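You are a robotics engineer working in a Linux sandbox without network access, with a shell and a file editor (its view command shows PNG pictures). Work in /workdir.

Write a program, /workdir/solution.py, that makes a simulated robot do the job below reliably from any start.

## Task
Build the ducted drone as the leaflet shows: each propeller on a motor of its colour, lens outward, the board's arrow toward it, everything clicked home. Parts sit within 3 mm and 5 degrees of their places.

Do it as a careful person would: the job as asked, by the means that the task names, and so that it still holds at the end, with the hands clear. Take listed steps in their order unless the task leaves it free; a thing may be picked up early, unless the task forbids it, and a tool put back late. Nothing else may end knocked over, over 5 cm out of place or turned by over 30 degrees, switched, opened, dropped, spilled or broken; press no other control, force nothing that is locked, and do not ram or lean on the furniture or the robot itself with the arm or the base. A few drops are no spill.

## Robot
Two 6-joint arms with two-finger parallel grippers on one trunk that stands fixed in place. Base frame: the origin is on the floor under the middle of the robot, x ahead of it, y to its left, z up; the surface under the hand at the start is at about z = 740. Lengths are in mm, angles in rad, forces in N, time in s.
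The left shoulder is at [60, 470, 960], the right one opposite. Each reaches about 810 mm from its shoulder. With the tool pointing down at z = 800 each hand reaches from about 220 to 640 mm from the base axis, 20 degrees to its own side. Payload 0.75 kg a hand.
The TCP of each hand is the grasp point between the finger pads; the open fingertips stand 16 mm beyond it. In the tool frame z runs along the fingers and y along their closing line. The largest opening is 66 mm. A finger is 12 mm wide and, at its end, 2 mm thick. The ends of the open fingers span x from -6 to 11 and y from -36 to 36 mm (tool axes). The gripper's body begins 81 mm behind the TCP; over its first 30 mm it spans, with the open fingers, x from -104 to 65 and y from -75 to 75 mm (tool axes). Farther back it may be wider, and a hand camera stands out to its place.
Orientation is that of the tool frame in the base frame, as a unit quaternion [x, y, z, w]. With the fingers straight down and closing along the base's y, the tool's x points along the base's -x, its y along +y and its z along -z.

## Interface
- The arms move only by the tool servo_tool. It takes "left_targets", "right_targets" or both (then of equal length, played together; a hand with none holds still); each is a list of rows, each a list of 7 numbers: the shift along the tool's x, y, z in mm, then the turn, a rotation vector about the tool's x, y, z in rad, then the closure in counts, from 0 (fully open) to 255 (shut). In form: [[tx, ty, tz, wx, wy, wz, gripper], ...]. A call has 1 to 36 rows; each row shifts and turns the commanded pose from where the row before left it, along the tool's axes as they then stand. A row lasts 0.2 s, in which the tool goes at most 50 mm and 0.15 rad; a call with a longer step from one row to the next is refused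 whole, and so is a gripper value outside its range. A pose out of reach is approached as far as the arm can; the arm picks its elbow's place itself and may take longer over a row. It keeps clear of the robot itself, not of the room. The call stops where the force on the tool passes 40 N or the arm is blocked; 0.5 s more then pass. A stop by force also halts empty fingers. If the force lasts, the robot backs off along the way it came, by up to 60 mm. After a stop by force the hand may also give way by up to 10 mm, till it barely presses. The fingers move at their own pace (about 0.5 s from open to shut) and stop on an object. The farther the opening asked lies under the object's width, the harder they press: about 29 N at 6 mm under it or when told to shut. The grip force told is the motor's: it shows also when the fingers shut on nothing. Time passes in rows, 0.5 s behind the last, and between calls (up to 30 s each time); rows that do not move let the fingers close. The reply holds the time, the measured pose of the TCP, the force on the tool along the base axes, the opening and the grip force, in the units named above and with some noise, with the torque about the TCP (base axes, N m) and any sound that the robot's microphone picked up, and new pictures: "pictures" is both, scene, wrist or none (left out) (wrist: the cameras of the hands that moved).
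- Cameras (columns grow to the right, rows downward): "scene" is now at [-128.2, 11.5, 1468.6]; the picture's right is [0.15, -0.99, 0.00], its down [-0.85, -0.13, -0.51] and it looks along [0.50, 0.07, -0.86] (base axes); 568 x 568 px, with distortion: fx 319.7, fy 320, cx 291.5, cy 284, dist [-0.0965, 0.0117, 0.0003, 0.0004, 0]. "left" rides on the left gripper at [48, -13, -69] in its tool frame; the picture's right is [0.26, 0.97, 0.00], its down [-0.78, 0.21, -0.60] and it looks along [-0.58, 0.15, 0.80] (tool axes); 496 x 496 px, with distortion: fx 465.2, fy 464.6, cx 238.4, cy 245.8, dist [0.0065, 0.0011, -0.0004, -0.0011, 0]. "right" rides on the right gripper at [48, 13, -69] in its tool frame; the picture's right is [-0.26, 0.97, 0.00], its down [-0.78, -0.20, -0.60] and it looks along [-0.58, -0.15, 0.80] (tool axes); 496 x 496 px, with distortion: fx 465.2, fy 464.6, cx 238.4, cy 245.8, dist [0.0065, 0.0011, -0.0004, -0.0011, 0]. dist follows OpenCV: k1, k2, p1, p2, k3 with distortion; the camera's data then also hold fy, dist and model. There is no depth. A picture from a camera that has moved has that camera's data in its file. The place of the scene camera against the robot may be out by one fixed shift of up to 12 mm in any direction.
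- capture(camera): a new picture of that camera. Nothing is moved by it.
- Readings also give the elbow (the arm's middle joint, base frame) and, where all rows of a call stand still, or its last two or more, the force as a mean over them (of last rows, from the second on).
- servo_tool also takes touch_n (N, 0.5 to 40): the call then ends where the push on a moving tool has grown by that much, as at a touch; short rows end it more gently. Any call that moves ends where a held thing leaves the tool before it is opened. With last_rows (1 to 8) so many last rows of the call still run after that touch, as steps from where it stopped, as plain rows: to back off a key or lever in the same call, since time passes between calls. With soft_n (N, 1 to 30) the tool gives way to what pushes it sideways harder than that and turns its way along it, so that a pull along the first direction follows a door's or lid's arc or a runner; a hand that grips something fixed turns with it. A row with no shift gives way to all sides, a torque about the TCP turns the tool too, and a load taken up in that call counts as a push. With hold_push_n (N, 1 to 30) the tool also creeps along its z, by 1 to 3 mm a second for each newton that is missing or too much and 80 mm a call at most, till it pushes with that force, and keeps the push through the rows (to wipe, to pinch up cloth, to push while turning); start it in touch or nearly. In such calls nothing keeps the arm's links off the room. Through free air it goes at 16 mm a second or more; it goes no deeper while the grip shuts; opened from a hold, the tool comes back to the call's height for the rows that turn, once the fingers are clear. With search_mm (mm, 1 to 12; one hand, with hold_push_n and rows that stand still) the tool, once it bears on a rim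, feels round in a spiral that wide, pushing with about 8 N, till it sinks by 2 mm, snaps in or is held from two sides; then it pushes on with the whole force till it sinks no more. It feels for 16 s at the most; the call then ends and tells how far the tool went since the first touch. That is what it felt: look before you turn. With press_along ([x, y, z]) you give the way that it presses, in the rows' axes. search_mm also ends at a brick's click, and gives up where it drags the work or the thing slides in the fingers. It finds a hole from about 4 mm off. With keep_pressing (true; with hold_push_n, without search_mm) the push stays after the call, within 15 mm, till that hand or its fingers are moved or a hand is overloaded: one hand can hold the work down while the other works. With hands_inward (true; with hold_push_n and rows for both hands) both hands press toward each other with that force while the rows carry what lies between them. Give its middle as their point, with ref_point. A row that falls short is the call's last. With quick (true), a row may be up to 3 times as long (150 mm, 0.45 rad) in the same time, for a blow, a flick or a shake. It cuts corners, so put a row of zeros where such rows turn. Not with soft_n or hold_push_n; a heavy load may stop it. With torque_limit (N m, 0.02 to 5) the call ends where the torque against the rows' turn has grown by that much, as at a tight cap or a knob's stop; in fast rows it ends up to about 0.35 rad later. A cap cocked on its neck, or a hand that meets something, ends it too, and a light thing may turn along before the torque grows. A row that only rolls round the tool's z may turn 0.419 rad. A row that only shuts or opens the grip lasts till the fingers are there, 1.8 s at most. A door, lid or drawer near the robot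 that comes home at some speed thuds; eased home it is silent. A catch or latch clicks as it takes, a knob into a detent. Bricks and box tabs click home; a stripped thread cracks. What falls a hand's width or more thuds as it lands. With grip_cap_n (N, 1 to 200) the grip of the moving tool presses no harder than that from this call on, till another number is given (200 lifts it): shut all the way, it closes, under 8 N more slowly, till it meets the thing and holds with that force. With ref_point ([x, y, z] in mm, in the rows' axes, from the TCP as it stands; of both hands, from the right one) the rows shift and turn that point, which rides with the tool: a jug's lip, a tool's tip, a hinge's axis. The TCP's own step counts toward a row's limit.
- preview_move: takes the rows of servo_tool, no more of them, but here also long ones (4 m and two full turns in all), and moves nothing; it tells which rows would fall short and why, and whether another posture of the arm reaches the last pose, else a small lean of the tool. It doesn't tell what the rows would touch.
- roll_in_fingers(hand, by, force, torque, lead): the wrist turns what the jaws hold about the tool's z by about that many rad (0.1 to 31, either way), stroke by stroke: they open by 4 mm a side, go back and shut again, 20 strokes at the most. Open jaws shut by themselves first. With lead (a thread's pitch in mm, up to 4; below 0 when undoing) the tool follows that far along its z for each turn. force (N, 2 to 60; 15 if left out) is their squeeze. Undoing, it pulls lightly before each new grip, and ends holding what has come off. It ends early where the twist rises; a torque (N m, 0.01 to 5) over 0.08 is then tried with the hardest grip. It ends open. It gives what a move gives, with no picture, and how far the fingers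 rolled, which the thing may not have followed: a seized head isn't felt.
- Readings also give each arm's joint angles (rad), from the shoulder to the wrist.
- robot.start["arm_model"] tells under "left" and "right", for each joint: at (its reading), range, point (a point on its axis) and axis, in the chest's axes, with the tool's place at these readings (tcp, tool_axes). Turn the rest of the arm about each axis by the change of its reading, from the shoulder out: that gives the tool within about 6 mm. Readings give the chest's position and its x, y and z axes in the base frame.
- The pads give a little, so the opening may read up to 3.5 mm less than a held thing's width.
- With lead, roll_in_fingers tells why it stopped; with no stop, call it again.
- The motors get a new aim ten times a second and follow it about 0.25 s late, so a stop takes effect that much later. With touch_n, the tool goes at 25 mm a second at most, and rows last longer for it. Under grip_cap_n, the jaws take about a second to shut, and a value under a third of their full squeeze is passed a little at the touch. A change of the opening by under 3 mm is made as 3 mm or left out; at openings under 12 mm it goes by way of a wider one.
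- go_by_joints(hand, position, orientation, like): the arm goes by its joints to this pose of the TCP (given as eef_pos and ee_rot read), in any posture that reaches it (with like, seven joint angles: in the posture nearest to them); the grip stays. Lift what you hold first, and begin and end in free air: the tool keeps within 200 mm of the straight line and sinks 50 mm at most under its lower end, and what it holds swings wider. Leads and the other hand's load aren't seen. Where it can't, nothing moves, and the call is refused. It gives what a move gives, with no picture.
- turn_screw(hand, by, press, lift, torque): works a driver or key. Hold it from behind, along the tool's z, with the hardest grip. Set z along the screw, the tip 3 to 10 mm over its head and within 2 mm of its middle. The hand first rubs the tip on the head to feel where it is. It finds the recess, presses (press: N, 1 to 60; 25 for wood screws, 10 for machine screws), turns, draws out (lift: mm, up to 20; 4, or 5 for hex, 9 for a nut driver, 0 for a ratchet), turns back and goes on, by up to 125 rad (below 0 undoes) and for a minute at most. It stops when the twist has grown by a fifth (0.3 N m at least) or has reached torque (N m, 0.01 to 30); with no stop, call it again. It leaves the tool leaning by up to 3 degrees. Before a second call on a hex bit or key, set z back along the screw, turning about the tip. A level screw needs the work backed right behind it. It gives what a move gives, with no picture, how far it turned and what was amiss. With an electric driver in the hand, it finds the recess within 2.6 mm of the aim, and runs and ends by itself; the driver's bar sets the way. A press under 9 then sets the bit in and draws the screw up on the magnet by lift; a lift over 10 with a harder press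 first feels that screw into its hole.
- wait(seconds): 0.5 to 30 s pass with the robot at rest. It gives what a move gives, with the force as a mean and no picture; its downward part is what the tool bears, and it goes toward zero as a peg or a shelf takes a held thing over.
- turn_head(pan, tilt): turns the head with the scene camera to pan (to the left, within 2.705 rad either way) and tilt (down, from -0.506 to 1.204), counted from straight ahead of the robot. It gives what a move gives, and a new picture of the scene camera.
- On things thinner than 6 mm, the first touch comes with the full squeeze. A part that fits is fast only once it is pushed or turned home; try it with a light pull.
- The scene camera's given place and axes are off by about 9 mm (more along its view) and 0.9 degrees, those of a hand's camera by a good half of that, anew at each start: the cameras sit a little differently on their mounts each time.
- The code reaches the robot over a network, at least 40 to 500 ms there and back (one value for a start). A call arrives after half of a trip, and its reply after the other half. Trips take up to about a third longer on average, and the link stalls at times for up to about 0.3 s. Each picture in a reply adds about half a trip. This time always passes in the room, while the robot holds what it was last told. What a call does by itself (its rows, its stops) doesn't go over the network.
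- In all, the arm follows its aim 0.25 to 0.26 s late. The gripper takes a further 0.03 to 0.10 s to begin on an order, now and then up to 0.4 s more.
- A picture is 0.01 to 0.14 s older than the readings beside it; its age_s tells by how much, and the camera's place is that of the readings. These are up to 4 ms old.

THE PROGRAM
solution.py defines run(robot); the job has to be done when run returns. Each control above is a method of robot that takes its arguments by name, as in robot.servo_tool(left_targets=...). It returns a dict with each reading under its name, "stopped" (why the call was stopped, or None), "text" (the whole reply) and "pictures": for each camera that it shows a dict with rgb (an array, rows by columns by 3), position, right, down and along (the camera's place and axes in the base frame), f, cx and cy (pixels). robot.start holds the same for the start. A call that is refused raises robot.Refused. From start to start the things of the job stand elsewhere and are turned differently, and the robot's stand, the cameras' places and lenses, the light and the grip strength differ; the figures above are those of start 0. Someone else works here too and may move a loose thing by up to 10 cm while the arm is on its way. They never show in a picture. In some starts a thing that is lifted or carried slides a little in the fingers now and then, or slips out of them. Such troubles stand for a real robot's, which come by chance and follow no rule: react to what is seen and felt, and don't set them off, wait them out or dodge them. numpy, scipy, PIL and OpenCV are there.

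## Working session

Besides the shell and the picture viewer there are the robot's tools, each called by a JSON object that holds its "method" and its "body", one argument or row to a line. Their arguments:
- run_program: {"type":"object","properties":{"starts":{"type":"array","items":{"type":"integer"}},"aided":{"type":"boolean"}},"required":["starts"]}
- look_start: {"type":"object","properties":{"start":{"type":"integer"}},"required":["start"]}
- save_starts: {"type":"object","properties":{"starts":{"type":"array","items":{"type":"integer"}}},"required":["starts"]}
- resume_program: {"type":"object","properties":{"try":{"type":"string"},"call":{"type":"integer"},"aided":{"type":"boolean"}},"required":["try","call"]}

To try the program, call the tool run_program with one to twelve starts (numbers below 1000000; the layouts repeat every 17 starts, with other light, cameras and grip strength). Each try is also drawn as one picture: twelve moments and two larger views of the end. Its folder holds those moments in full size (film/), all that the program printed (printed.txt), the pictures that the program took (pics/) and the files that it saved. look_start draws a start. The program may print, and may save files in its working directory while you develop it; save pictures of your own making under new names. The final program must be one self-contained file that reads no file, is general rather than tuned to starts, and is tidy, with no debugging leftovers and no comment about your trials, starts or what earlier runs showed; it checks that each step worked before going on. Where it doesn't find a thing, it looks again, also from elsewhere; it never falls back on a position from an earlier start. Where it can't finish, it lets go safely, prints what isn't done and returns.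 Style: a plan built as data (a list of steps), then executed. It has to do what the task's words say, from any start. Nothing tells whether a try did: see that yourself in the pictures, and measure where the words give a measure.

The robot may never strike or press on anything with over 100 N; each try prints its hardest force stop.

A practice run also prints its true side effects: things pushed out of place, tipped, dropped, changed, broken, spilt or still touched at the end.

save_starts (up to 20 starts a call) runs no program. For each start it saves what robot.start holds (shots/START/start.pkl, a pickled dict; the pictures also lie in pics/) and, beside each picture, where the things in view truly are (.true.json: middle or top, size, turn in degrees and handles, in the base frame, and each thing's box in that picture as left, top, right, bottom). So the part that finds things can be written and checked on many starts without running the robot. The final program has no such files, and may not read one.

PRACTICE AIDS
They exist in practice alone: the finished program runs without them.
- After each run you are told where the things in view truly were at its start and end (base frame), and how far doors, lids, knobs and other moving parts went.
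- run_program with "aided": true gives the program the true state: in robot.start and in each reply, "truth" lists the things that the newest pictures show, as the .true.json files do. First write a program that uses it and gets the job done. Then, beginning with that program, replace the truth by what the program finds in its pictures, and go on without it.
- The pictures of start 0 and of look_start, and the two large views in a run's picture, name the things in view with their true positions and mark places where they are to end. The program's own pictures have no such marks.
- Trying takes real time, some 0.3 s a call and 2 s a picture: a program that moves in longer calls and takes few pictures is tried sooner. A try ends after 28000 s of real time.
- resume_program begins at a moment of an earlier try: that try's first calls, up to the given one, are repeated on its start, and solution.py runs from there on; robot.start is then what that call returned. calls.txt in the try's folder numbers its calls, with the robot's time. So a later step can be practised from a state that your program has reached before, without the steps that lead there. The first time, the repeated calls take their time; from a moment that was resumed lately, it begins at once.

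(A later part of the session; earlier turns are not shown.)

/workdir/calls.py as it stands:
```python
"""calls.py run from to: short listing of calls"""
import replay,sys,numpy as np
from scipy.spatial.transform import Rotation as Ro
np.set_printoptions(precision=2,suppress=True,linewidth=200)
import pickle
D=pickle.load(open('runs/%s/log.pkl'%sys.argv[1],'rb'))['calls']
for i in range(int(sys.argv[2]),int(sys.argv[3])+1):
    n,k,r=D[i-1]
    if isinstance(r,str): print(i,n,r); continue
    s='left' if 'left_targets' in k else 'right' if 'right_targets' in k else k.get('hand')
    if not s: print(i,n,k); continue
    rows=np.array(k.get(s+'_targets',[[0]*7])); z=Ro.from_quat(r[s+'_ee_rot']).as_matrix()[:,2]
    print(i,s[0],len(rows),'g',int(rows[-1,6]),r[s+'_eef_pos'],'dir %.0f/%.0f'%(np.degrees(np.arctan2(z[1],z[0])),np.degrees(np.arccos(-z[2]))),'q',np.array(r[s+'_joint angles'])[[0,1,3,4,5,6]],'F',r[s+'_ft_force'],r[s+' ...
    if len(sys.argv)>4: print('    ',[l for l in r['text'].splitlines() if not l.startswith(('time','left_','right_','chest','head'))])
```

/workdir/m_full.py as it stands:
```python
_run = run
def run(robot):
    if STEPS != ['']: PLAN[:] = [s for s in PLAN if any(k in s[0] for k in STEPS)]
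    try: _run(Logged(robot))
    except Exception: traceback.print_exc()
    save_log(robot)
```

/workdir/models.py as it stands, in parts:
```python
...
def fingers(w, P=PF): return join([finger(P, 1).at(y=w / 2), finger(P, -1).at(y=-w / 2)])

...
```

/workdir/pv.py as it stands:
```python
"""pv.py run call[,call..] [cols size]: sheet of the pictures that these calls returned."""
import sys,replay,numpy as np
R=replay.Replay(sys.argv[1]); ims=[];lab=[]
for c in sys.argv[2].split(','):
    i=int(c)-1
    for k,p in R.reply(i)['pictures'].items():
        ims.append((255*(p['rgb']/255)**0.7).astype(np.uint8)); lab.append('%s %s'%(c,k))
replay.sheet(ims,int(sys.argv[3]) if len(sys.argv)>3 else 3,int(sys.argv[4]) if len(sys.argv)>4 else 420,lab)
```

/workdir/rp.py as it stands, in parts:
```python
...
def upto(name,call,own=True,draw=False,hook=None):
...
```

```bash
cd /workdir && grep "canopy" runs/016_start32/notes.txt | awk '$1==72 || $1==96 || $1==95' | sed 's/\[ */[/g; s/  */ /g' | cut -c1-170 | head -70; python pv.py 016_start32 69,71,72,86,95,96; python calls.py 016_start32 68 72 | cut -c1-100
```

```text
 72 option right canopy share 0.19 hits 19 odd 0.3 blur 27/11 [0. -1.76 2.45 -0.11 0.36 0.25] (533.8 -171.1 745.0) yaw 93.0 tilt 0.0
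 72 option right canopy share 0.09 hits 44 odd 3.1 blur 19/7 [-0.05 -0.76 1.02 -10.3 -2.91 -1.82] (601.2 -227.9 739.8) yaw 88.7 tilt 0.1
 72 option right canopy share 0.20 hits 50 odd 0.7 blur 21/3 [-0.26 1.29 -1.99 4.16 1.31 0.83] (605.5 -306.4 740.1) yaw 92.4 tilt 0.3
 72 option right canopy share 0.14 hits 26 odd 0.7 blur 22/3 [-0.12 1.49 -2.09 4.29 0.88 0.74] (606.1 -310.1 739.9) yaw 98.6 tilt 0.1
 72 option right canopy share 0.17 hits 43 odd 2.0 blur 21/3 [-0.11 4.62 -6.77 -1.94 0.09 0.04] (605.7 -312.7 740.0) yaw 92.2 tilt 0.3
 72 option right canopy share 0.00 hits 0 odd 0.0 blur 30/1 [-0. 0. -0. -0. 0.01 0. ] (546.1 -203.5 771.2) yaw 54.0 tilt 180.0
 72 option right canopy share 0.00 hits 2 odd 0.1 blur 26/3 [0. -0.03 0.03 -1.53 -0.35 -0.24] (551.4 -193.4 771.2) yaw -120.0 tilt 180.0
 72 option right canopy share 0.00 hits 2 odd 0.1 blur 26/3 [0. -0.07 0.09 -1.44 -0.49 -0.34] (551.2 -193.3 771.2) yaw 59.9 tilt 180.0
 72 option right canopy share 0.00 hits 7 odd 0.1 blur 24/5 [-0.01 0.5 -0.66 1.82 -0.29 -0.26] (527.0 -172.5 771.2) yaw 30.8 tilt 180.0
 72 option right canopy share 0.00 hits 0 odd 0.0 blur 0/0 [0. -0. 0. -0. -0. 0.] (533.0 -207.6 771.2) yaw -102.0 tilt 180.0
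 72 option right canopy share 0.00 hits 28 odd 0.4 blur 21/3 [0. -1.89 2.68 -1.88 0.77 0.55] (620.0 -221.3 766.2) yaw -177.3 tilt 179.9
 72 option right canopy share 0.00 hits 18 odd 0.7 blur 20/5 [-0.01 2.27 -3.07 2.88 1.32 0.95] (622.6 -236.6 766.2) yaw 171.8 tilt 180.0
 72 option right canopy share 0.00 hits 26 odd 1.9 blur 22/3 [0.02 4.65 -6.53 0.83 1.24 0.87] (623.5 -240.1 766.2) yaw -178.0 tilt 179.8
 72 option right canopy share 0.00 hits 15 odd 0.7 blur 20/5 [0.02 2.99 -4.18 -0.64 0.31 0.24] (622.4 -240.3 766.2) yaw -6.9 tilt 179.9
 72 option right canopy share 0.94 hits 61 odd 3.4 blur 18/3 [-0.43 -2.31 3.99 -6.61 -2.63 0.05] (644.0 -228.3 764.6) yaw 103.4 tilt 179.3
 72 found right canopy share 0.93 hits 63 odd 1.4 blur 18/3 [-0.45 -0.07 0.52 -0.31 0.18 2.02] (644.0 -228.4 764.7) yaw 103.0 tilt 179.5
 72 taking canopy inf None
 72 prepare canopy inf None
 95 option right canopy share 0.04 hits 3 odd 0.1 blur 24/7 [0.01 -0.76 1.06 -0.33 1.4 1.02] (542.1 -168.2 745.0) yaw 94.7 tilt 0.0
 95 option right canopy share 0.14 hits 23 odd 2.2 blur 24/15 [-0.3 4.73 -6.52 -1.65 2.71 2. ] (543.1 -194.4 745.0) yaw 92.1 tilt 0.2
 95 option right canopy share 0.16 hits 28 odd 2.0 blur 20/3 [-0.1 2.17 -3.06 7.69 0.62 0.63] (606.7 -318.6 739.8) yaw 96.9 tilt 0.1
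 95 option right canopy share 0.23 hits 53 odd 4.1 blur 20/3 [-0.02 -3.93 5.51 9.86 2.24 1.8 ] (607.2 -318.6 739.8) yaw 92.6 tilt 0.2
 95 option right canopy share 0.00 hits 42 odd 0.9 blur 20/3 [-0.04 3.22 -4.49 0.45 -1.46 -1.06] (604.1 -319.4 740.0) yaw 92.4 tilt 0.1
 95 option right canopy share 0.20 hits 33 odd 4.7 blur 20/3 [0.05 6.3 -8.84 -7.05 -1. -1.01] (607.4 -336.2 740.3) yaw 91.5 tilt 0.3
 95 option right canopy share 0.07 hits 33 odd 0.4 blur 16/5 [-0.04 0.46 -0.49 3.17 -1.82 -1.46] (618.9 -163.0 740.1) yaw 32.8 tilt 0.1
 95 option right canopy share 0.10 hits 27 odd 0.5 blur 16/3 [-0.18 0.74 -0.92 3.48 1.53 0.76] (620.8 -162.6 740.3) yaw 26.9 tilt 0.2
 95 option right canopy share 0.09 hits 40 odd 0.6 blur 16/5 [-0.02 -0.15 0.21 0.48 3.91 2.7 ] (622.8 -158.4 740.2) yaw 12.6 tilt 0.0
 95 option right canopy share 0.00 hits 0 odd 6.6 blur 28/1 [-0.4 4.05 -5.61 -4.65 4.37 6.22] (553.6 -205.5 768.9) yaw -119.1 tilt 179.7
 95 option right canopy share 0.00 hits 0 odd 14.7 blur 28/1 [-0.16 1.13 -1.69 -5.6 3.23 8.1 ] (553.8 -207.7 766.7) yaw 56.0 tilt 179.8
 95 option right canopy share 0.00 hits 0 odd 0.0 blur 23/3 [0. -0.03 0.05 0.12 -0.03 -0.02] (552.0 -191.0 771.2) yaw 59.9 tilt 180.0
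 95 option right canopy share 0.00 hits 2 odd 0.0 blur 23/3 [0.01 -0.26 0.35 -0.33 -0.27 -0.19] (551.1 -191.2 771.2) yaw -120.4 tilt 180.0
 95 option right canopy share 0.00 hits 0 odd 4.5 blur 27/3 [-0.03 1.27 -1.57 -12.85 -1.29 -0.74] (533.6 -210.4 771.1) yaw -82.0 tilt 179.9
 95 option right canopy share 0.12 hits 26 odd 2.5 blur 17/3 [-0.04 4.87 -6.83 4.06 1.78 1.32] (627.6 -318.0 766.2) yaw 2.1 tilt 179.8
 95 option right canopy share 0.25 hits 15 odd 0.3 blur 19/5 [-0.01 0.76 -1.07 2.11 2. 1.49] (628.4 -319.9 766.2) yaw 171.8 tilt 180.0
 95 option right canopy share 0.11 hits 21 odd 1.0 blur 18/3 [-0.03 2.77 -3.98 -3.79 0.28 0.12] (627.8 -326.1 766.3) yaw -178.3 tilt 179.9
 95 option right canopy share 0.00 hits 14 odd 1.8 blur 19/5 [-0.03 2.85 -4.05 6.1 1.83 1.49] (627.6 -321.8 766.0) yaw 169.2 tilt 179.9
 95 option right canopy share 0.00 hits 11 odd 0.4 blur 21/3 [0.02 1.99 -2.77 -1.4 0.3 0.18] (627.6 -324.1 766.2) yaw -15.5 tilt 179.9
 95 option right canopy share 0.00 hits 21 odd 2.8 blur 17/3 [0.03 -5.4 7.6 -3.76 -0.22 -0.07] (621.6 -181.3 766.2) yaw 3.5 tilt 179.8
 95 option right canopy share 0.09 hits 20 odd 2.5 blur 18/3 [0.06 -5.57 7.79 -0.29 0.14 0.09] (621.5 -179.5 766.2) yaw -176.7 tilt 179.8
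 95 option right canopy share 0.80 hits 35 odd 0.6 blur 16/3 [-0.14 -1.91 2.15 3.39 -0.39 -0.17] (631.0 -148.5 766.1) yaw 100.0 tilt 179.7
 95 option right canopy share 0.12 hits 9 odd 0.1 blur 19/3 [0.02 -0.98 1.37 0.68 0.06 0.01] (617.8 -175.0 766.2) yaw -156.0 tilt 180.0
 95 option right canopy share 0.00 hits 7 odd 0.2 blur 19/3 [-0.01 -0.05 0.1 -1.75 -1.56 -1.07] (616.2 -176.4 766.1) yaw 25.6 tilt 180.0
 96 option right canopy share 0.02 hits 43 odd 0.6 blur 22/11 [0.04 -1.99 2.72 -2.17 -1.84 -1.32] (507.8 -131.0 740.0) yaw 2.6 tilt 0.1
 96 option right canopy share 0.01 hits 36 odd 2.4 blur 22/5 [0.11 -5.54 7.44 -1.38 -0.43 -0.3 ] (501.1 -131.3 740.0) yaw 2.7 tilt 0.1
 96 option right canopy share 0.00 hits 41 odd 1.1 blur 22/11 [-0.01 1.55 -2.02 -1.39 -4.72 -3.43] (504.1 -131.1 739.9) yaw 2.6 tilt 0.0
 96 option right canopy share 0.14 hits 42 odd 0.4 blur 16/5 [-0.23 -1.84 2.51 1.24 -1.27 -1.05] (618.3 -161.5 740.1) yaw 16.2 tilt 0.2
 96 option right canopy share 0.09 hits 68 odd 0.5 blur 17/3 [-0.22 -2.31 3.17 0.73 0.19 0.17] (600.9 -186.3 740.0) yaw 92.5 tilt 0.2
 96 option right canopy share 0.16 hits 35 odd 1.6 blur 16/5 [0.14 -3.63 5.07 4.53 -0.41 -0.2 ] (618.2 -156.4 739.9) yaw 6.6 tilt 0.2
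 96 option right canopy share 0.00 hits 56 odd 0.5 blur 16/5 [-0.1 1.23 -2.24 0.62 -1.97 -1.66] (616.7 -159.2 740.1) yaw 9.0 tilt 0.4
 96 option right canopy share 0.00 hits 40 odd 0.7 blur 16/5 [-0.27 1.83 -2.39 2.01 -2.68 -2.08] (615.6 -157.9 740.1) yaw 3.0 tilt 0.3
 96 option right canopy share 0.00 hits 31 odd 2.1 blur 21/3 [-0.11 4.98 -6.66 -1.38 -1.82 -1.31] (511.3 -109.1 766.2) yaw -87.7 tilt 179.9
 96 option right canopy share 0.00 hits 13 odd 0.8 blur 25/3 [-0.01 -1.13 1.5 0.27 -4.25 -3.14] (509.0 -107.7 766.2) yaw 82.1 tilt 180.0
 96 option right canopy share 0.00 hits 22 odd 0.1 blur 21/3 [-0. 0.3 -0.41 -0.59 1.46 1.09] (504.0 -110.3 766.2) yaw 96.5 tilt 180.0
 96 option right canopy share 0.00 hits 29 odd 0.4 blur 24/3 [0.04 -2. 2.69 -0.09 -1.05 -0.77] (508.5 -109.2 766.2) yaw -87.4 tilt 180.0
 96 option right canopy share 0.00 hits 14 odd 0.0 blur 23/3 [-0. 0.67 -0.88 0.72 -0.2 -0.17] (508.7 -108.3 766.2) yaw -100.9 tilt 180.0
 96 option right canopy share 0.12 hits 14 odd 0.4 blur 17/5 [0.01 0.08 -0.11 -3.71 1.04 0.73] (621.0 -194.7 766.2) yaw 167.3 tilt 180.0
 96 option right canopy share 0.12 hits 14 odd 0.3 blur 17/5 [0.03 0.09 -0.14 -0.58 2.56 1.84] (622.0 -191.2 766.3) yaw -12.7 tilt 180.0
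 96 option right canopy share 0.00 hits 24 odd 1.1 blur 19/3 [0.03 1.31 -1.81 -0.59 4.68 3.34] (621.7 -171.8 766.3) yaw -177.8 tilt 179.9
 96 option right canopy share 0.00 hits 14 odd 0.7 blur 19/3 [-0.01 -1.99 2.8 -2.43 2.46 1.76] (620.3 -177.0 766.3) yaw -3.4 tilt 179.9
 96 option right canopy share 0.00 hits 23 odd 1.3 blur 19/3 [0.02 -2.18 3.06 -0.04 4.65 3.29] (621.8 -172.6 766.4) yaw -177.3 tilt 179.9
 96 option right canopy share 1.00 hits 63 odd 4.3 blur 16/3 [-0.41 -1.13 0.94 -10.77 -2.16 0.31] (629.7 -139.4 764.7) yaw -78.6 tilt 179.5
 96 option right canopy share 1.00 hits 61 odd 4.1 blur 16/3 [-0.36 -0.97 1.02 -10.74 -2.16 0.17] (629.6 -139.4 764.8) yaw 101.5 tilt 179.6
 96 option right canopy share 1.00 hits 58 odd 3.8 blur 15/3 [-0.32 2.19 -3.79 -9.16 -2.15 0.12] (629.6 -139.6 764.8) yaw -79.2 tilt 179.4
 96 option right canopy share 1.00 hits 61 odd 3.7 blur 15/3 [-0.27 2.19 -3.62 -9.14 -2.17 0.13] (629.6 -139.6 764.8) yaw 100.6 tilt 179.5
 96 option right canopy share 0.00 hits 6 odd 0.1 blur 20/3 [-0.01 -0.45 0.56 0.94 -1.08 -0.78] (580.0 -107.3 766.2) yaw -135.7 tilt 180.0
 96 found right canopy share 0.98 hits 60 odd 1.0 blur 16/3 [-0.26 -0.88 0.16 -0.14 0.13 1.6 ] (629.5 -139.7 765.0) yaw 100.8 tilt 179.3
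 96 taking canopy inf None
 96 prepare canopy inf None
68 r 7 g 128 [378.1, 52.7, 802.5] dir 72/25 q [0.99 0.83 1.2  0.17 0.7  2.7 ] F [-0.1, -0.3, -4.6] 3
69 r 36 g 128 [295.3, -487.6, 1000.2] dir 10/1 q [-0.08 -0.4   2.17  0.01  1.35 -0.11] F [-1.4, 0.6,
70 r 1 g 128 [294.0, -497.0, 1002.5] dir 13/1 q [-0.12 -0.4   2.16  0.01  1.36 -0.18] F [-3.6, 1.5, 
71 capture {'camera': 'scene'}
72 r 19 g 0 [560.8, -230.9, 835.9] dir 41/1 q [ 0.44  0.84  1.01  0.01  1.28 -0.15] F [0.1, -0.4, 2.
```

View /workdir/v/m.png

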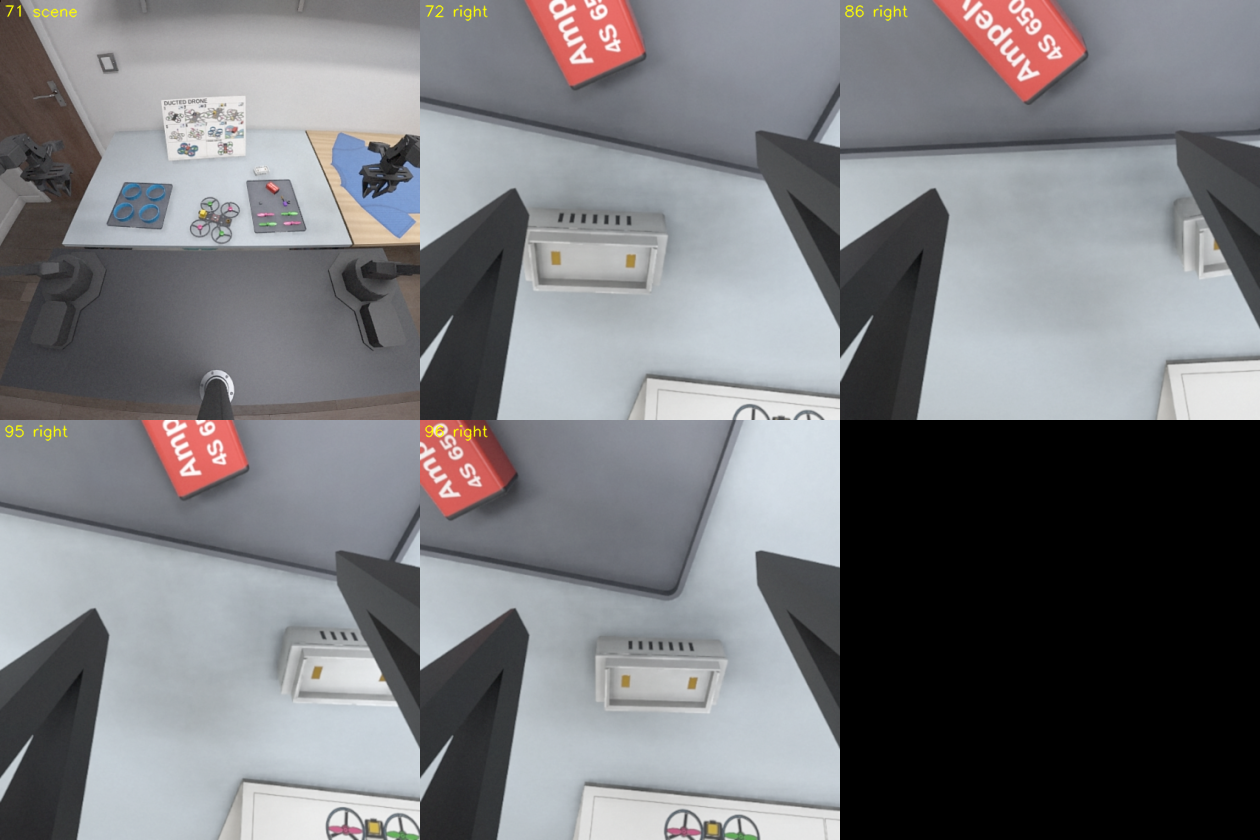

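```bash
cd /workdir && cat > solution.py <<'E'
def run(robot):
    r = robot.servo_tool(right_targets=[[0,0,0,0,0,0,255]], pictures='both')
    for t in r.get('truth', []):
        if any(k in t['name'] for k in ('battery','canopy','chassis','antenna')):
            print(t)
E
head -3 runs/016_start31/calls.txt; sed -n 360,366p runs/016_start31/calls.txt
```

```text
1 2.4 s go_by_joints
2 5.3 s go_by_joints
3 6.6 s turn_head
360 924.7 s servo_tool
361 927.3 s servo_tool
362 930.0 s servo_tool
363 932.7 s servo_tool
364 935.2 s servo_tool
365 936.6 s servo_tool
366 938.7 s servo_tool
```

{"method": "resume_program", "body": {
  "try": "016_start31",
  "call": 363,
  "aided": true
}}

```text
start 31: the program ran to its end; ended at 934 s after 1 calls; force stops 0; side effects: kd battery is still touched; picture: runs/017_start31/film.png
truly, at the start (base frame, mm): ducted drone chassis middle [481.0, -10.0, 753.0], turned -99.0 degrees; flight board middle [454.0, -200.0, 756.0], turned -90.0 degrees; duct middle [387.0, 328.0, 757.0], turned -87.0 degrees; small green propeller middle [338.0, -210.0, 758.0], turned -90.0 degrees; duct middle [505.0, 333.0, 757.0], turned -87.0 degrees; small pink propeller middle [386.0, -210.0, 758.0], turned -90.0 degrees; duct middle [372.0, 209.0, 757.0], turned -117.0 degrees; small pink propeller middle [338.0, -314.0, 758.0], turned -90.0 degrees; duct middle [510.0, 216.0, 757.0], turned -87.0 degrees; small green propeller middle [386.0, -314.0, 758.0], turned -90.0 degrees; nose camera middle [282.0, -271.0, 753.0], turned -144.0 degrees; tail antenna middle [474.0, -387.0, 748.0], turned -111.0 degrees; canopy middle [541.0, -290.0, 758.0], turned -37.0 degrees; clip-in battery middle [711.0, -300.0, 752.0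], turned 111.0 degrees; small parts tray middle [450.0, -262.0, 749.0], turned -90.0 degrees; duct tray middle [448.0, 272.0, 745.0], turned -87.0 degrees
truly, at the end (base frame, mm): ducted drone chassis middle [361.0, 5.0, 753.0], turned -70.0 degrees; duct middle [427.0, -39.0, 759.0], turned 161.0 degrees; small green propeller middle [427.0, -39.0, 764.0], turned -129.0 degrees; duct middle [339.0, -71.0, 759.0], turned 174.0 degrees; small pink propeller middle [383.0, 81.0, 764.0], turned -130.0 degrees; duct middle [383.0, 81.0, 759.0], turned -172.0 degrees; small pink propeller middle [339.0, -71.0, 764.0], turned -131.0 degrees; duct middle [295.0, 48.0, 759.0], turned 26.0 degrees; small green propeller middle [295.0, 48.0, 764.0], turned -98.0 degrees; nose camera middle [304.0, -16.0, 760.0], turned -69.0 degrees; tail antenna middle [413.0, 25.0, 775.0], turned 104.0 degrees; canopy middle [361.0, 5.0, 760.0], turned -70.0 degrees; clip-in battery middle [361.0, 5.0, 784.0], turned 110.0 degrees; small parts tray middle [449.0, -262.0, 749.0], turned -90.0 degrees; duct tray middle [448.0, 272.0, 745.0], turned -87.0 degrees
{'name': 'ducted drone chassis', 'centre': [361.0, 5.0, 753.0], 'size': [213.0, 180.0, 26.0], 'yaw': -70.0, 'tilt': 0, 'foot_top_z': [740.0, 766.0]}
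{'name': 'tail antenna', 'centre': [413.0, 24.0, 775.0], 'size': [16.0, 16.0, 55.0], 'yaw': 104.0, 'tilt': 0, 'foot_top_z': [747.0, 802.0]}
{'name': 'canopy', 'centre': [361.0, 5.0, 760.0], 'size': [38.0, 76.0, 26.0], 'yaw': -70.0, 'tilt': 0, 'foot_top_z': [747.0, 773.0]}
{'name': 'clip-in battery', 'centre': [361.0, 5.0, 784.0], 'size': [30.0, 58.0, 24.0], 'yaw': 110.0, 'tilt': 2, 'foot_top_z': [771.0, 797.0]}
```

```bash
cd /workdir && cat mk.sh m_steps.py devtail.py build.py ed.py
```

```text
#!/bin/bash
# mk.sh "step words,comma separated"
(cat m_full.py; echo "STEPS = '$1'.split(',')") > /tmp/main_dev.py && python build.py /tmp/main_dev.py
def run(robot):
    r = Logged(robot)
    try:
        b = OPT['b'] = Builder(r)
        for title, action, arguments in PLAN:
            if not any(k in title for k in STEPS): continue
            note('STEP', title, 'time %.0f' % (CALLS[-1][2]['time'] if CALLS else 0))
            for attempt in range(3):
                try: action(b, *arguments); break
                except Setback as e:
                    note('SETBACK', e); print(len(CALLS), title, 'SETBACK', e); b.recover()
            else: break
        if 'leaflet' in STEPS:
            for y in -50, 0, 50, 100:
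                b.world.left.ask_gap(66); b.travel(b.world.left, pointing_down((520, y + 60, 950), -20, 10))
    except Exception: traceback.print_exc()
    save_log(robot)
# ---------------------------------------------------------------- development only
import pickle, time, sys, traceback, base64, zlib
np.set_printoptions(precision=2, suppress=True, linewidth=200)
DEG = np.array([57.3, 57.3, 57.3, 1, 1, 1]); DEBUG = {}; NOTES = []; DRAW = []; CALLS = []; OPT = dict(draw=False, echo=False, base=0)
def note(*a):
    s = '%3d ' % (len(CALLS) + OPT['base']) + ' '.join(('%.2f' % x if isinstance(x, float) else str(x)) for x in a); NOTES.append(s)
    if OPT['echo']: print(s)
def describe(T):
    return '(%.1f %.1f %.1f) yaw %.1f tilt %.1f' % (*T[:3, 3], heading(T[:3, 0] if abs(T[2, 2]) > 0.7 else T[:3, 2]), np.degrees(np.arccos(np.clip(T[2, 2], -1, 1))))
def report(eye, tag, *more):
    t, r = DEBUG['thing'], DEBUG['result']
    note('  ', tag, getattr(eye, 'side', 'head'), t.name, 'share %.2f hits %d odd %.1f blur %.0f/%d' % (r.share, r.hits, DEBUG['odd'], DEBUG.pop('blur', 0), DEBUG.pop('trials', 0)), DEBUG['res'] * (57.3, 57.3, 57.3, 1, 1, 1), describe(eye.camera @ r.pose), *more)
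    if OPT['draw'] and 'outline' in DEBUG: DRAW.append((len(CALLS) + OPT['base'], t.name, tag, DEBUG['outline'], DEBUG['offset'], r.share))
class Logged:
    def __init__(s, robot): s.robot, s.start, s.Refused = robot, robot.start, robot.Refused
    def __getattr__(s, name):
        def call(**kw):
            try: rep = getattr(s.robot, name)(**kw)
            except s.Refused as e:
                note('REFUSED', name, str(e)[:200]); CALLS.append((name, kw, str(e))); raise
            d = dict(rep); d['pictures'] = {n: {k: v for k, v in p.items() if k != 'rgb'} for n, p in rep.get('pictures', {}).items()}
            CALLS.append((name, kw, d))
            odd = [l for l in rep['text'].splitlines() if not l.startswith(('time', 'left', 'right', 'chest', 'head', 'stops so far', 'truth', 'taken'))]
            if odd: note('TEXT', ' | '.join(odd)[:300])
            return rep
        return call
def save_log(robot):
    if type(robot).__name__ == 'Replay': return
    open('notes.txt', 'w').write('\n'.join(NOTES) + '\n')
    pickle.dump(dict(start=robot.start, calls=CALLS), open('log.pkl', 'wb'))
"""build.py [dev main file]: joins src/*.py into solution.py; with no argument it is the final form."""
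import glob,sys,re
def source(): return ''.join(open(f).read() for f in sorted(glob.glob('/workdir/src/*.py')))
def final(): return ''.join(l for l in source().splitlines(True) if not l.rstrip().endswith('# dev')).rstrip('\n')+'\n'
def dev(main=None): return source()+'\n'+open('/workdir/devtail.py').read()+(open(main).read() if main else '')
if __name__=='__main__':
    a=sys.argv[1:]
    open('/workdir/solution.py','w').write(final() if not a else dev(None if a[0]=='dev' else a[0]))
    compile(open('/workdir/solution.py').read(),'solution.py','exec')
def sub(p,a,b):
    p='/workdir/src/'+p; s=open(p).read(); assert s.count(a)==1,(p,a,s.count(a)); open(p,'w').write(s.replace(a,b))
def cut(p,a,b,new):
    p='/workdir/src/'+p; s=open(p).read(); i=s.index(a); j=s.index(b,i+1) if b else len(s); open(p,'w').write(s[:i]+new+s[j:])
```

View /workdir/runs/017_start31/film.png

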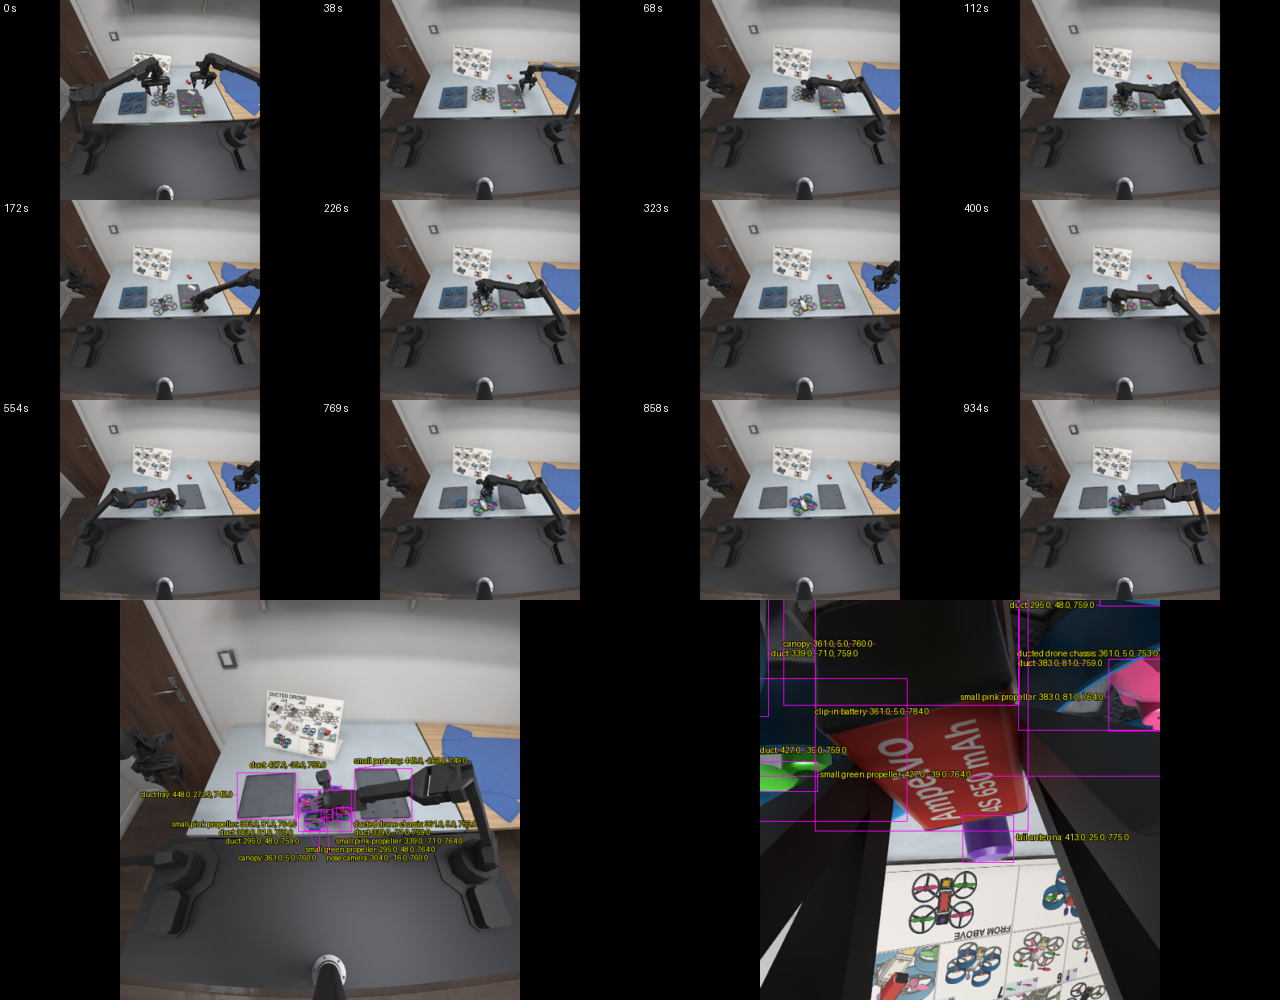

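```bash
cd /workdir && cat > solution.py <<'E'
import numpy as np
from scipy.spatial.transform import Rotation as Ro
def show(tag, r):
    T = {t['name'].split()[-1]: t for t in r.get('truth', [])}
    print(tag, r['right_eef_pos'], r['right_ft_force'], r.get('heard'), r['stopped'], [(T[k]['centre'], T[k]['yaw'], T[k]['tilt'], T[k]['foot_top_z']) for k in ('battery', 'canopy') if k in T])
def run(robot):
    r = robot.servo_tool(right_targets=[[0,0,0,0,0,0,255]], pictures='wrist'); show('0', r)
    R = Ro.from_quat(r['right_ee_rot']).as_matrix()
    print(R[:, 2])
    down = R.T @ [0, 0, -1]
    for f in 8, 14, 20:
        r = robot.servo_tool(right_targets=[[0,0,0,0,0,0,255]] * 10, pictures='wrist', hold_push_n=f, press_along=down.tolist()); show(f, r)
E
```

```text
(no output)
```

{"method": "resume_program", "body": {
  "try": "016_start31",
  "call": 363,
  "aided": true
}}

```text
start 31: the program ran to its end; ended at 943 s after 4 calls; force stops 0; side effects: kd battery is still touched; picture: runs/018_start31/film.png
truly, at the start (base frame, mm): ducted drone chassis middle [481.0, -10.0, 753.0], turned -99.0 degrees; flight board middle [454.0, -200.0, 756.0], turned -90.0 degrees; duct middle [387.0, 328.0, 757.0], turned -87.0 degrees; small green propeller middle [338.0, -210.0, 758.0], turned -90.0 degrees; duct middle [505.0, 333.0, 757.0], turned -87.0 degrees; small pink propeller middle [386.0, -210.0, 758.0], turned -90.0 degrees; duct middle [372.0, 209.0, 757.0], turned -117.0 degrees; small pink propeller middle [338.0, -314.0, 758.0], turned -90.0 degrees; duct middle [510.0, 216.0, 757.0], turned -87.0 degrees; small green propeller middle [386.0, -314.0, 758.0], turned -90.0 degrees; nose camera middle [282.0, -271.0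, 753.0], turned -144.0 degrees; tail antenna middle [474.0, -387.0, 748.0], turned -111.0 degrees; canopy middle [541.0, -290.0, 758.0], turned -37.0 degrees; clip-in battery middle [711.0, -300.0, 752.0], turned 111.0 degrees; small parts tray middle [450.0, -262.0, 749.0], turned -90.0 degrees; duct tray middle [448.0, 272.0, 745.0], turned -87.0 degrees
truly, at the end (base frame, mm): ducted drone chassis middle [363.0, 8.0, 753.0], turned -70.0 degrees; duct middle [429.0, -36.0, 759.0], turned 160.0 degrees; small green propeller middle [429.0, -36.0, 764.0], turned -129.0 degrees; duct middle [341.0, -68.0, 759.0], turned 174.0 degrees; small pink propeller middle [385.0, 84.0, 764.0], turned -131.0 degrees; duct middle [385.0, 84.0, 759.0], turned -172.0 degrees; small pink propeller middle [341.0, -68.0, 764.0], turned -131.0 degrees; duct middle [297.0, 52.0, 759.0], turned 25.0 degrees; small green propeller middle [297.0, 52.0, 764.0], turned -99.0 degrees; nose camera middle [306.0, -13.0, 760.0], turned -70.0 degrees; tail antenna middle [416.0, 27.0, 775.0], turned 104.0 degrees; canopy middle [363.0, 8.0, 760.0], turned -70.0 degrees; clip-in battery middle [363.0, 8.0, 778.0], turned 111.0 degrees; duct tray middle [448.0, 272.0, 745.0], turned -87.0 degrees; small parts tray middle [449.0, -262.0, 749.0], turned -90.0 degrees
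0 [350.9, 9.1, 799.1] [-5.0, -9.5, 7.1] None None [([361.0, 5.0, 784.0], 110.0, 2, [771.0, 797.0]), ([361.0, 5.0, 760.0], -70.0, 0, [747.0, 773.0])]
[ 0.51858119  0.22027415 -0.82616757]
8 [351.0, 9.7, 799.1] [-5.7, -10.6, 8.6] None None [([361.0, 5.0, 784.0], 110.0, 2, [771.0, 797.0]), ([361.0, 5.0, 760.0], -70.0, 0, [747.0, 773.0])]
14 [352.0, 11.2, 796.6] [-7.3, -10.2, 15.6] None None [([362.0, 7.0, 782.0], 111.0, 3, [768.0, 795.0]), ([362.0, 7.0, 760.0], -70.0, 0, [747.0, 773.0])]
20 [353.2, 12.4, 792.3] [-9.4, -15.3, 20.5] snap None [([363.0, 8.0, 778.0], 111.0, 0, [766.0, 790.0]), ([363.0, 8.0, 760.0], -70.0, 0, [747.0, 773.0])]
```

```bash
cd /workdir && mkdir -p snaps && cat > snap.py <<'E'
"""snap.py run: keeps the beliefs after each hand picture."""
import rp,replay,sys,pickle,numpy as np
for name in sys.argv[1:]:
    out=[]; last={}
    def hook(S,i):
        if 'b' not in S.OPT: return
        w=S.OPT['b'].world
        for a in w.arms:
            if a.picture.fresh and last.get(a.side) is not a.picture:
                last[a.side]=a.picture
                out.append(dict(call=i,side=a.side,camera=a.camera,white=a.picture.white,edge=w.edge,arms={b.side:(b.tip,b.gap,b.fingers.pose) for b in w.arms},
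                    things={n:(t.pose,t.holder and t.holder.side,t.seat,len(t.tried)) for n,t in w.things.items() if t.guess is not None}))
    rp.upto(name,None,hook=hook)
    pickle.dump(out,open('snaps/%s.pkl'%name,'wb')); print(name,len(out),flush=True)
E
export OMP_NUM_THREADS=1 OPENBLAS_NUM_THREADS=1
(python snap.py 016_start17 016_start18 016_start20 016_start24 016_start32 > /tmp/s1.log 2>&1 &) ; (python snap.py 016_start26 016_start27 016_start28 016_start29 016_start31 > /tmp/s2.log 2>&1 &) ; grep -h "held thing left" runs/0*/notes.txt | grep SETBACK | wc -l; for f in $(grep -l "held thing left" runs/01[0-46]*/notes.txt runs/00*/notes.txt); do echo $f $(grep "STEP\|SETBACK.*held thing left" $f | grep -B1 "held thing left" | grep STEP | cut -c1-50); done; cat src/a_geometry.py; cat m_full.py m_drop.py
```

```text
3
runs/012_start16/notes.txt 36 STEP fit the nose camera time 104
runs/016_start18/notes.txt 332 STEP fit the battery time 1138
runs/016_start27/notes.txt 304 STEP fit the battery time 800
"""Builds the ducted drone with two arms, guided by the scene camera and the hand cameras.

Lengths are in mm and angles in rad, unless a name says degrees. A pose is a 4 x 4 matrix. The pose of a hand is
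that of its tip frame: the tool's axes, with the origin midway between the fingertips.
"""
import functools
import itertools
from collections import namedtuple

import cv2
import numpy as np
from scipy import ndimage
from scipy.spatial.transform import Rotation

TABLE = 740.0
UP = np.array([0.0, 0.0, 1.0])


class Setback(Exception):
    """An attempt did not work; the step can be tried again."""


# ====================================================================== poses
def rot(vector):
    return cv2.Rodrigues(np.asarray(vector, float).reshape(3))[0]


def rotvec(R):
    return Rotation.from_matrix(R).as_rotvec()


def rx(angle):
    return rot([angle, 0, 0])


def ry(angle):
    return rot([0, angle, 0])


def rz(angle):
    return rot([0, 0, angle])


def righting(direction):
    """The shortest turn that makes a direction point up."""
    axis = np.cross(direction, UP) + (1e-9, 0, 0)
    return rot(axis / length(axis) * np.arctan2(length(axis), direction[2]))


def pose(R=None, p=(0, 0, 0)):
    T = np.eye(4)
    T[:3, 3] = p
    if R is not None:
        T[:3, :3] = R
    return T


def flat(x=0.0, y=0.0, z=0.0, degrees=0.0):
    return pose(rz(np.radians(degrees)), (x, y, z))


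def pointing_down(p, yaw_degrees, lean_degrees):
    """A hand at p whose fingers lean from straight down toward the given compass direction."""
    return pose(rz(np.radians(yaw_degrees)) @ ry(np.radians(180 - lean_degrees)), p)


def raised(T, height):
    return flat(z=height) @ T


def inv(T):
    return pose(T[:3, :3].T, -T[:3, :3].T @ T[:3, 3])


def apply(T, points):
    return np.asarray(points, float) @ T[:3, :3].T + T[:3, 3]


def nudge(step, about=(0, 0, 0)):
    """The move made of a turn (step[:3]) round a point and a shift (step[3:])."""
    R = rot(step[:3])
    return pose(R, about - R @ about + step[3:])


def twist(T, about):
    """The turn round a point and the shift that make up the move T."""
    return np.r_[rotvec(T[:3, :3]), apply(T, about) - about]


def lever(R, origin, point):
    """Maps a small move given in the axes R round origin to the same move in base axes round point."""
    return np.block([[R, np.zeros((3, 3))], [np.cross(R.T, point - origin).T, R]])


def spread(degrees, mm):
    """The covariance of a small turn and shift."""
    return np.diag(np.r_[np.broadcast_to(np.radians(degrees), 3), np.broadcast_to(mm, 3)] ** 2)


def length(vector):
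    return float(np.linalg.norm(vector))


def heading(vector):
    return float(np.degrees(np.arctan2(vector[1], vector[0])))


_run = run
def run(robot):
    if STEPS != ['']: PLAN[:] = [s for s in PLAN if any(k in s[0] for k in STEPS)]
    try: _run(Logged(robot))
    except Exception: traceback.print_exc()
    save_log(robot)
_run = run
_travel = Hands.travel
def travel(self, arm, goal, alone=True):
    _travel(self, arm, goal, alone)
    t = self.world.held(arm)
    if t and t.name in DROP and length((t.middle - self.world.chassis.middle)[:2]) < 110 and t.middle[2] < 830:
        DROP.remove(t.name); rng = np.random.default_rng(int(arm.q[0] * 1e4) % 1000)
        arm.move(flat(*rng.normal(0, 14, 2), 0) @ arm.tip, speed=10); arm.set_gap(66); arm.set_gap(0); note('DROPPED', t.name); print('dropped', t.name)
        raise Setback('test drop')
Hands.travel = travel
def run(robot):
    DROP[:] = ALL
    try: _run(Logged(robot))
    except Exception: traceback.print_exc()
    save_log(robot)
DROP = []
ALL = ['flight board', 'nose camera', 'canopy', 'antenna', 'pink propeller 1', 'green propeller 2', 'duct 2', 'battery']
```

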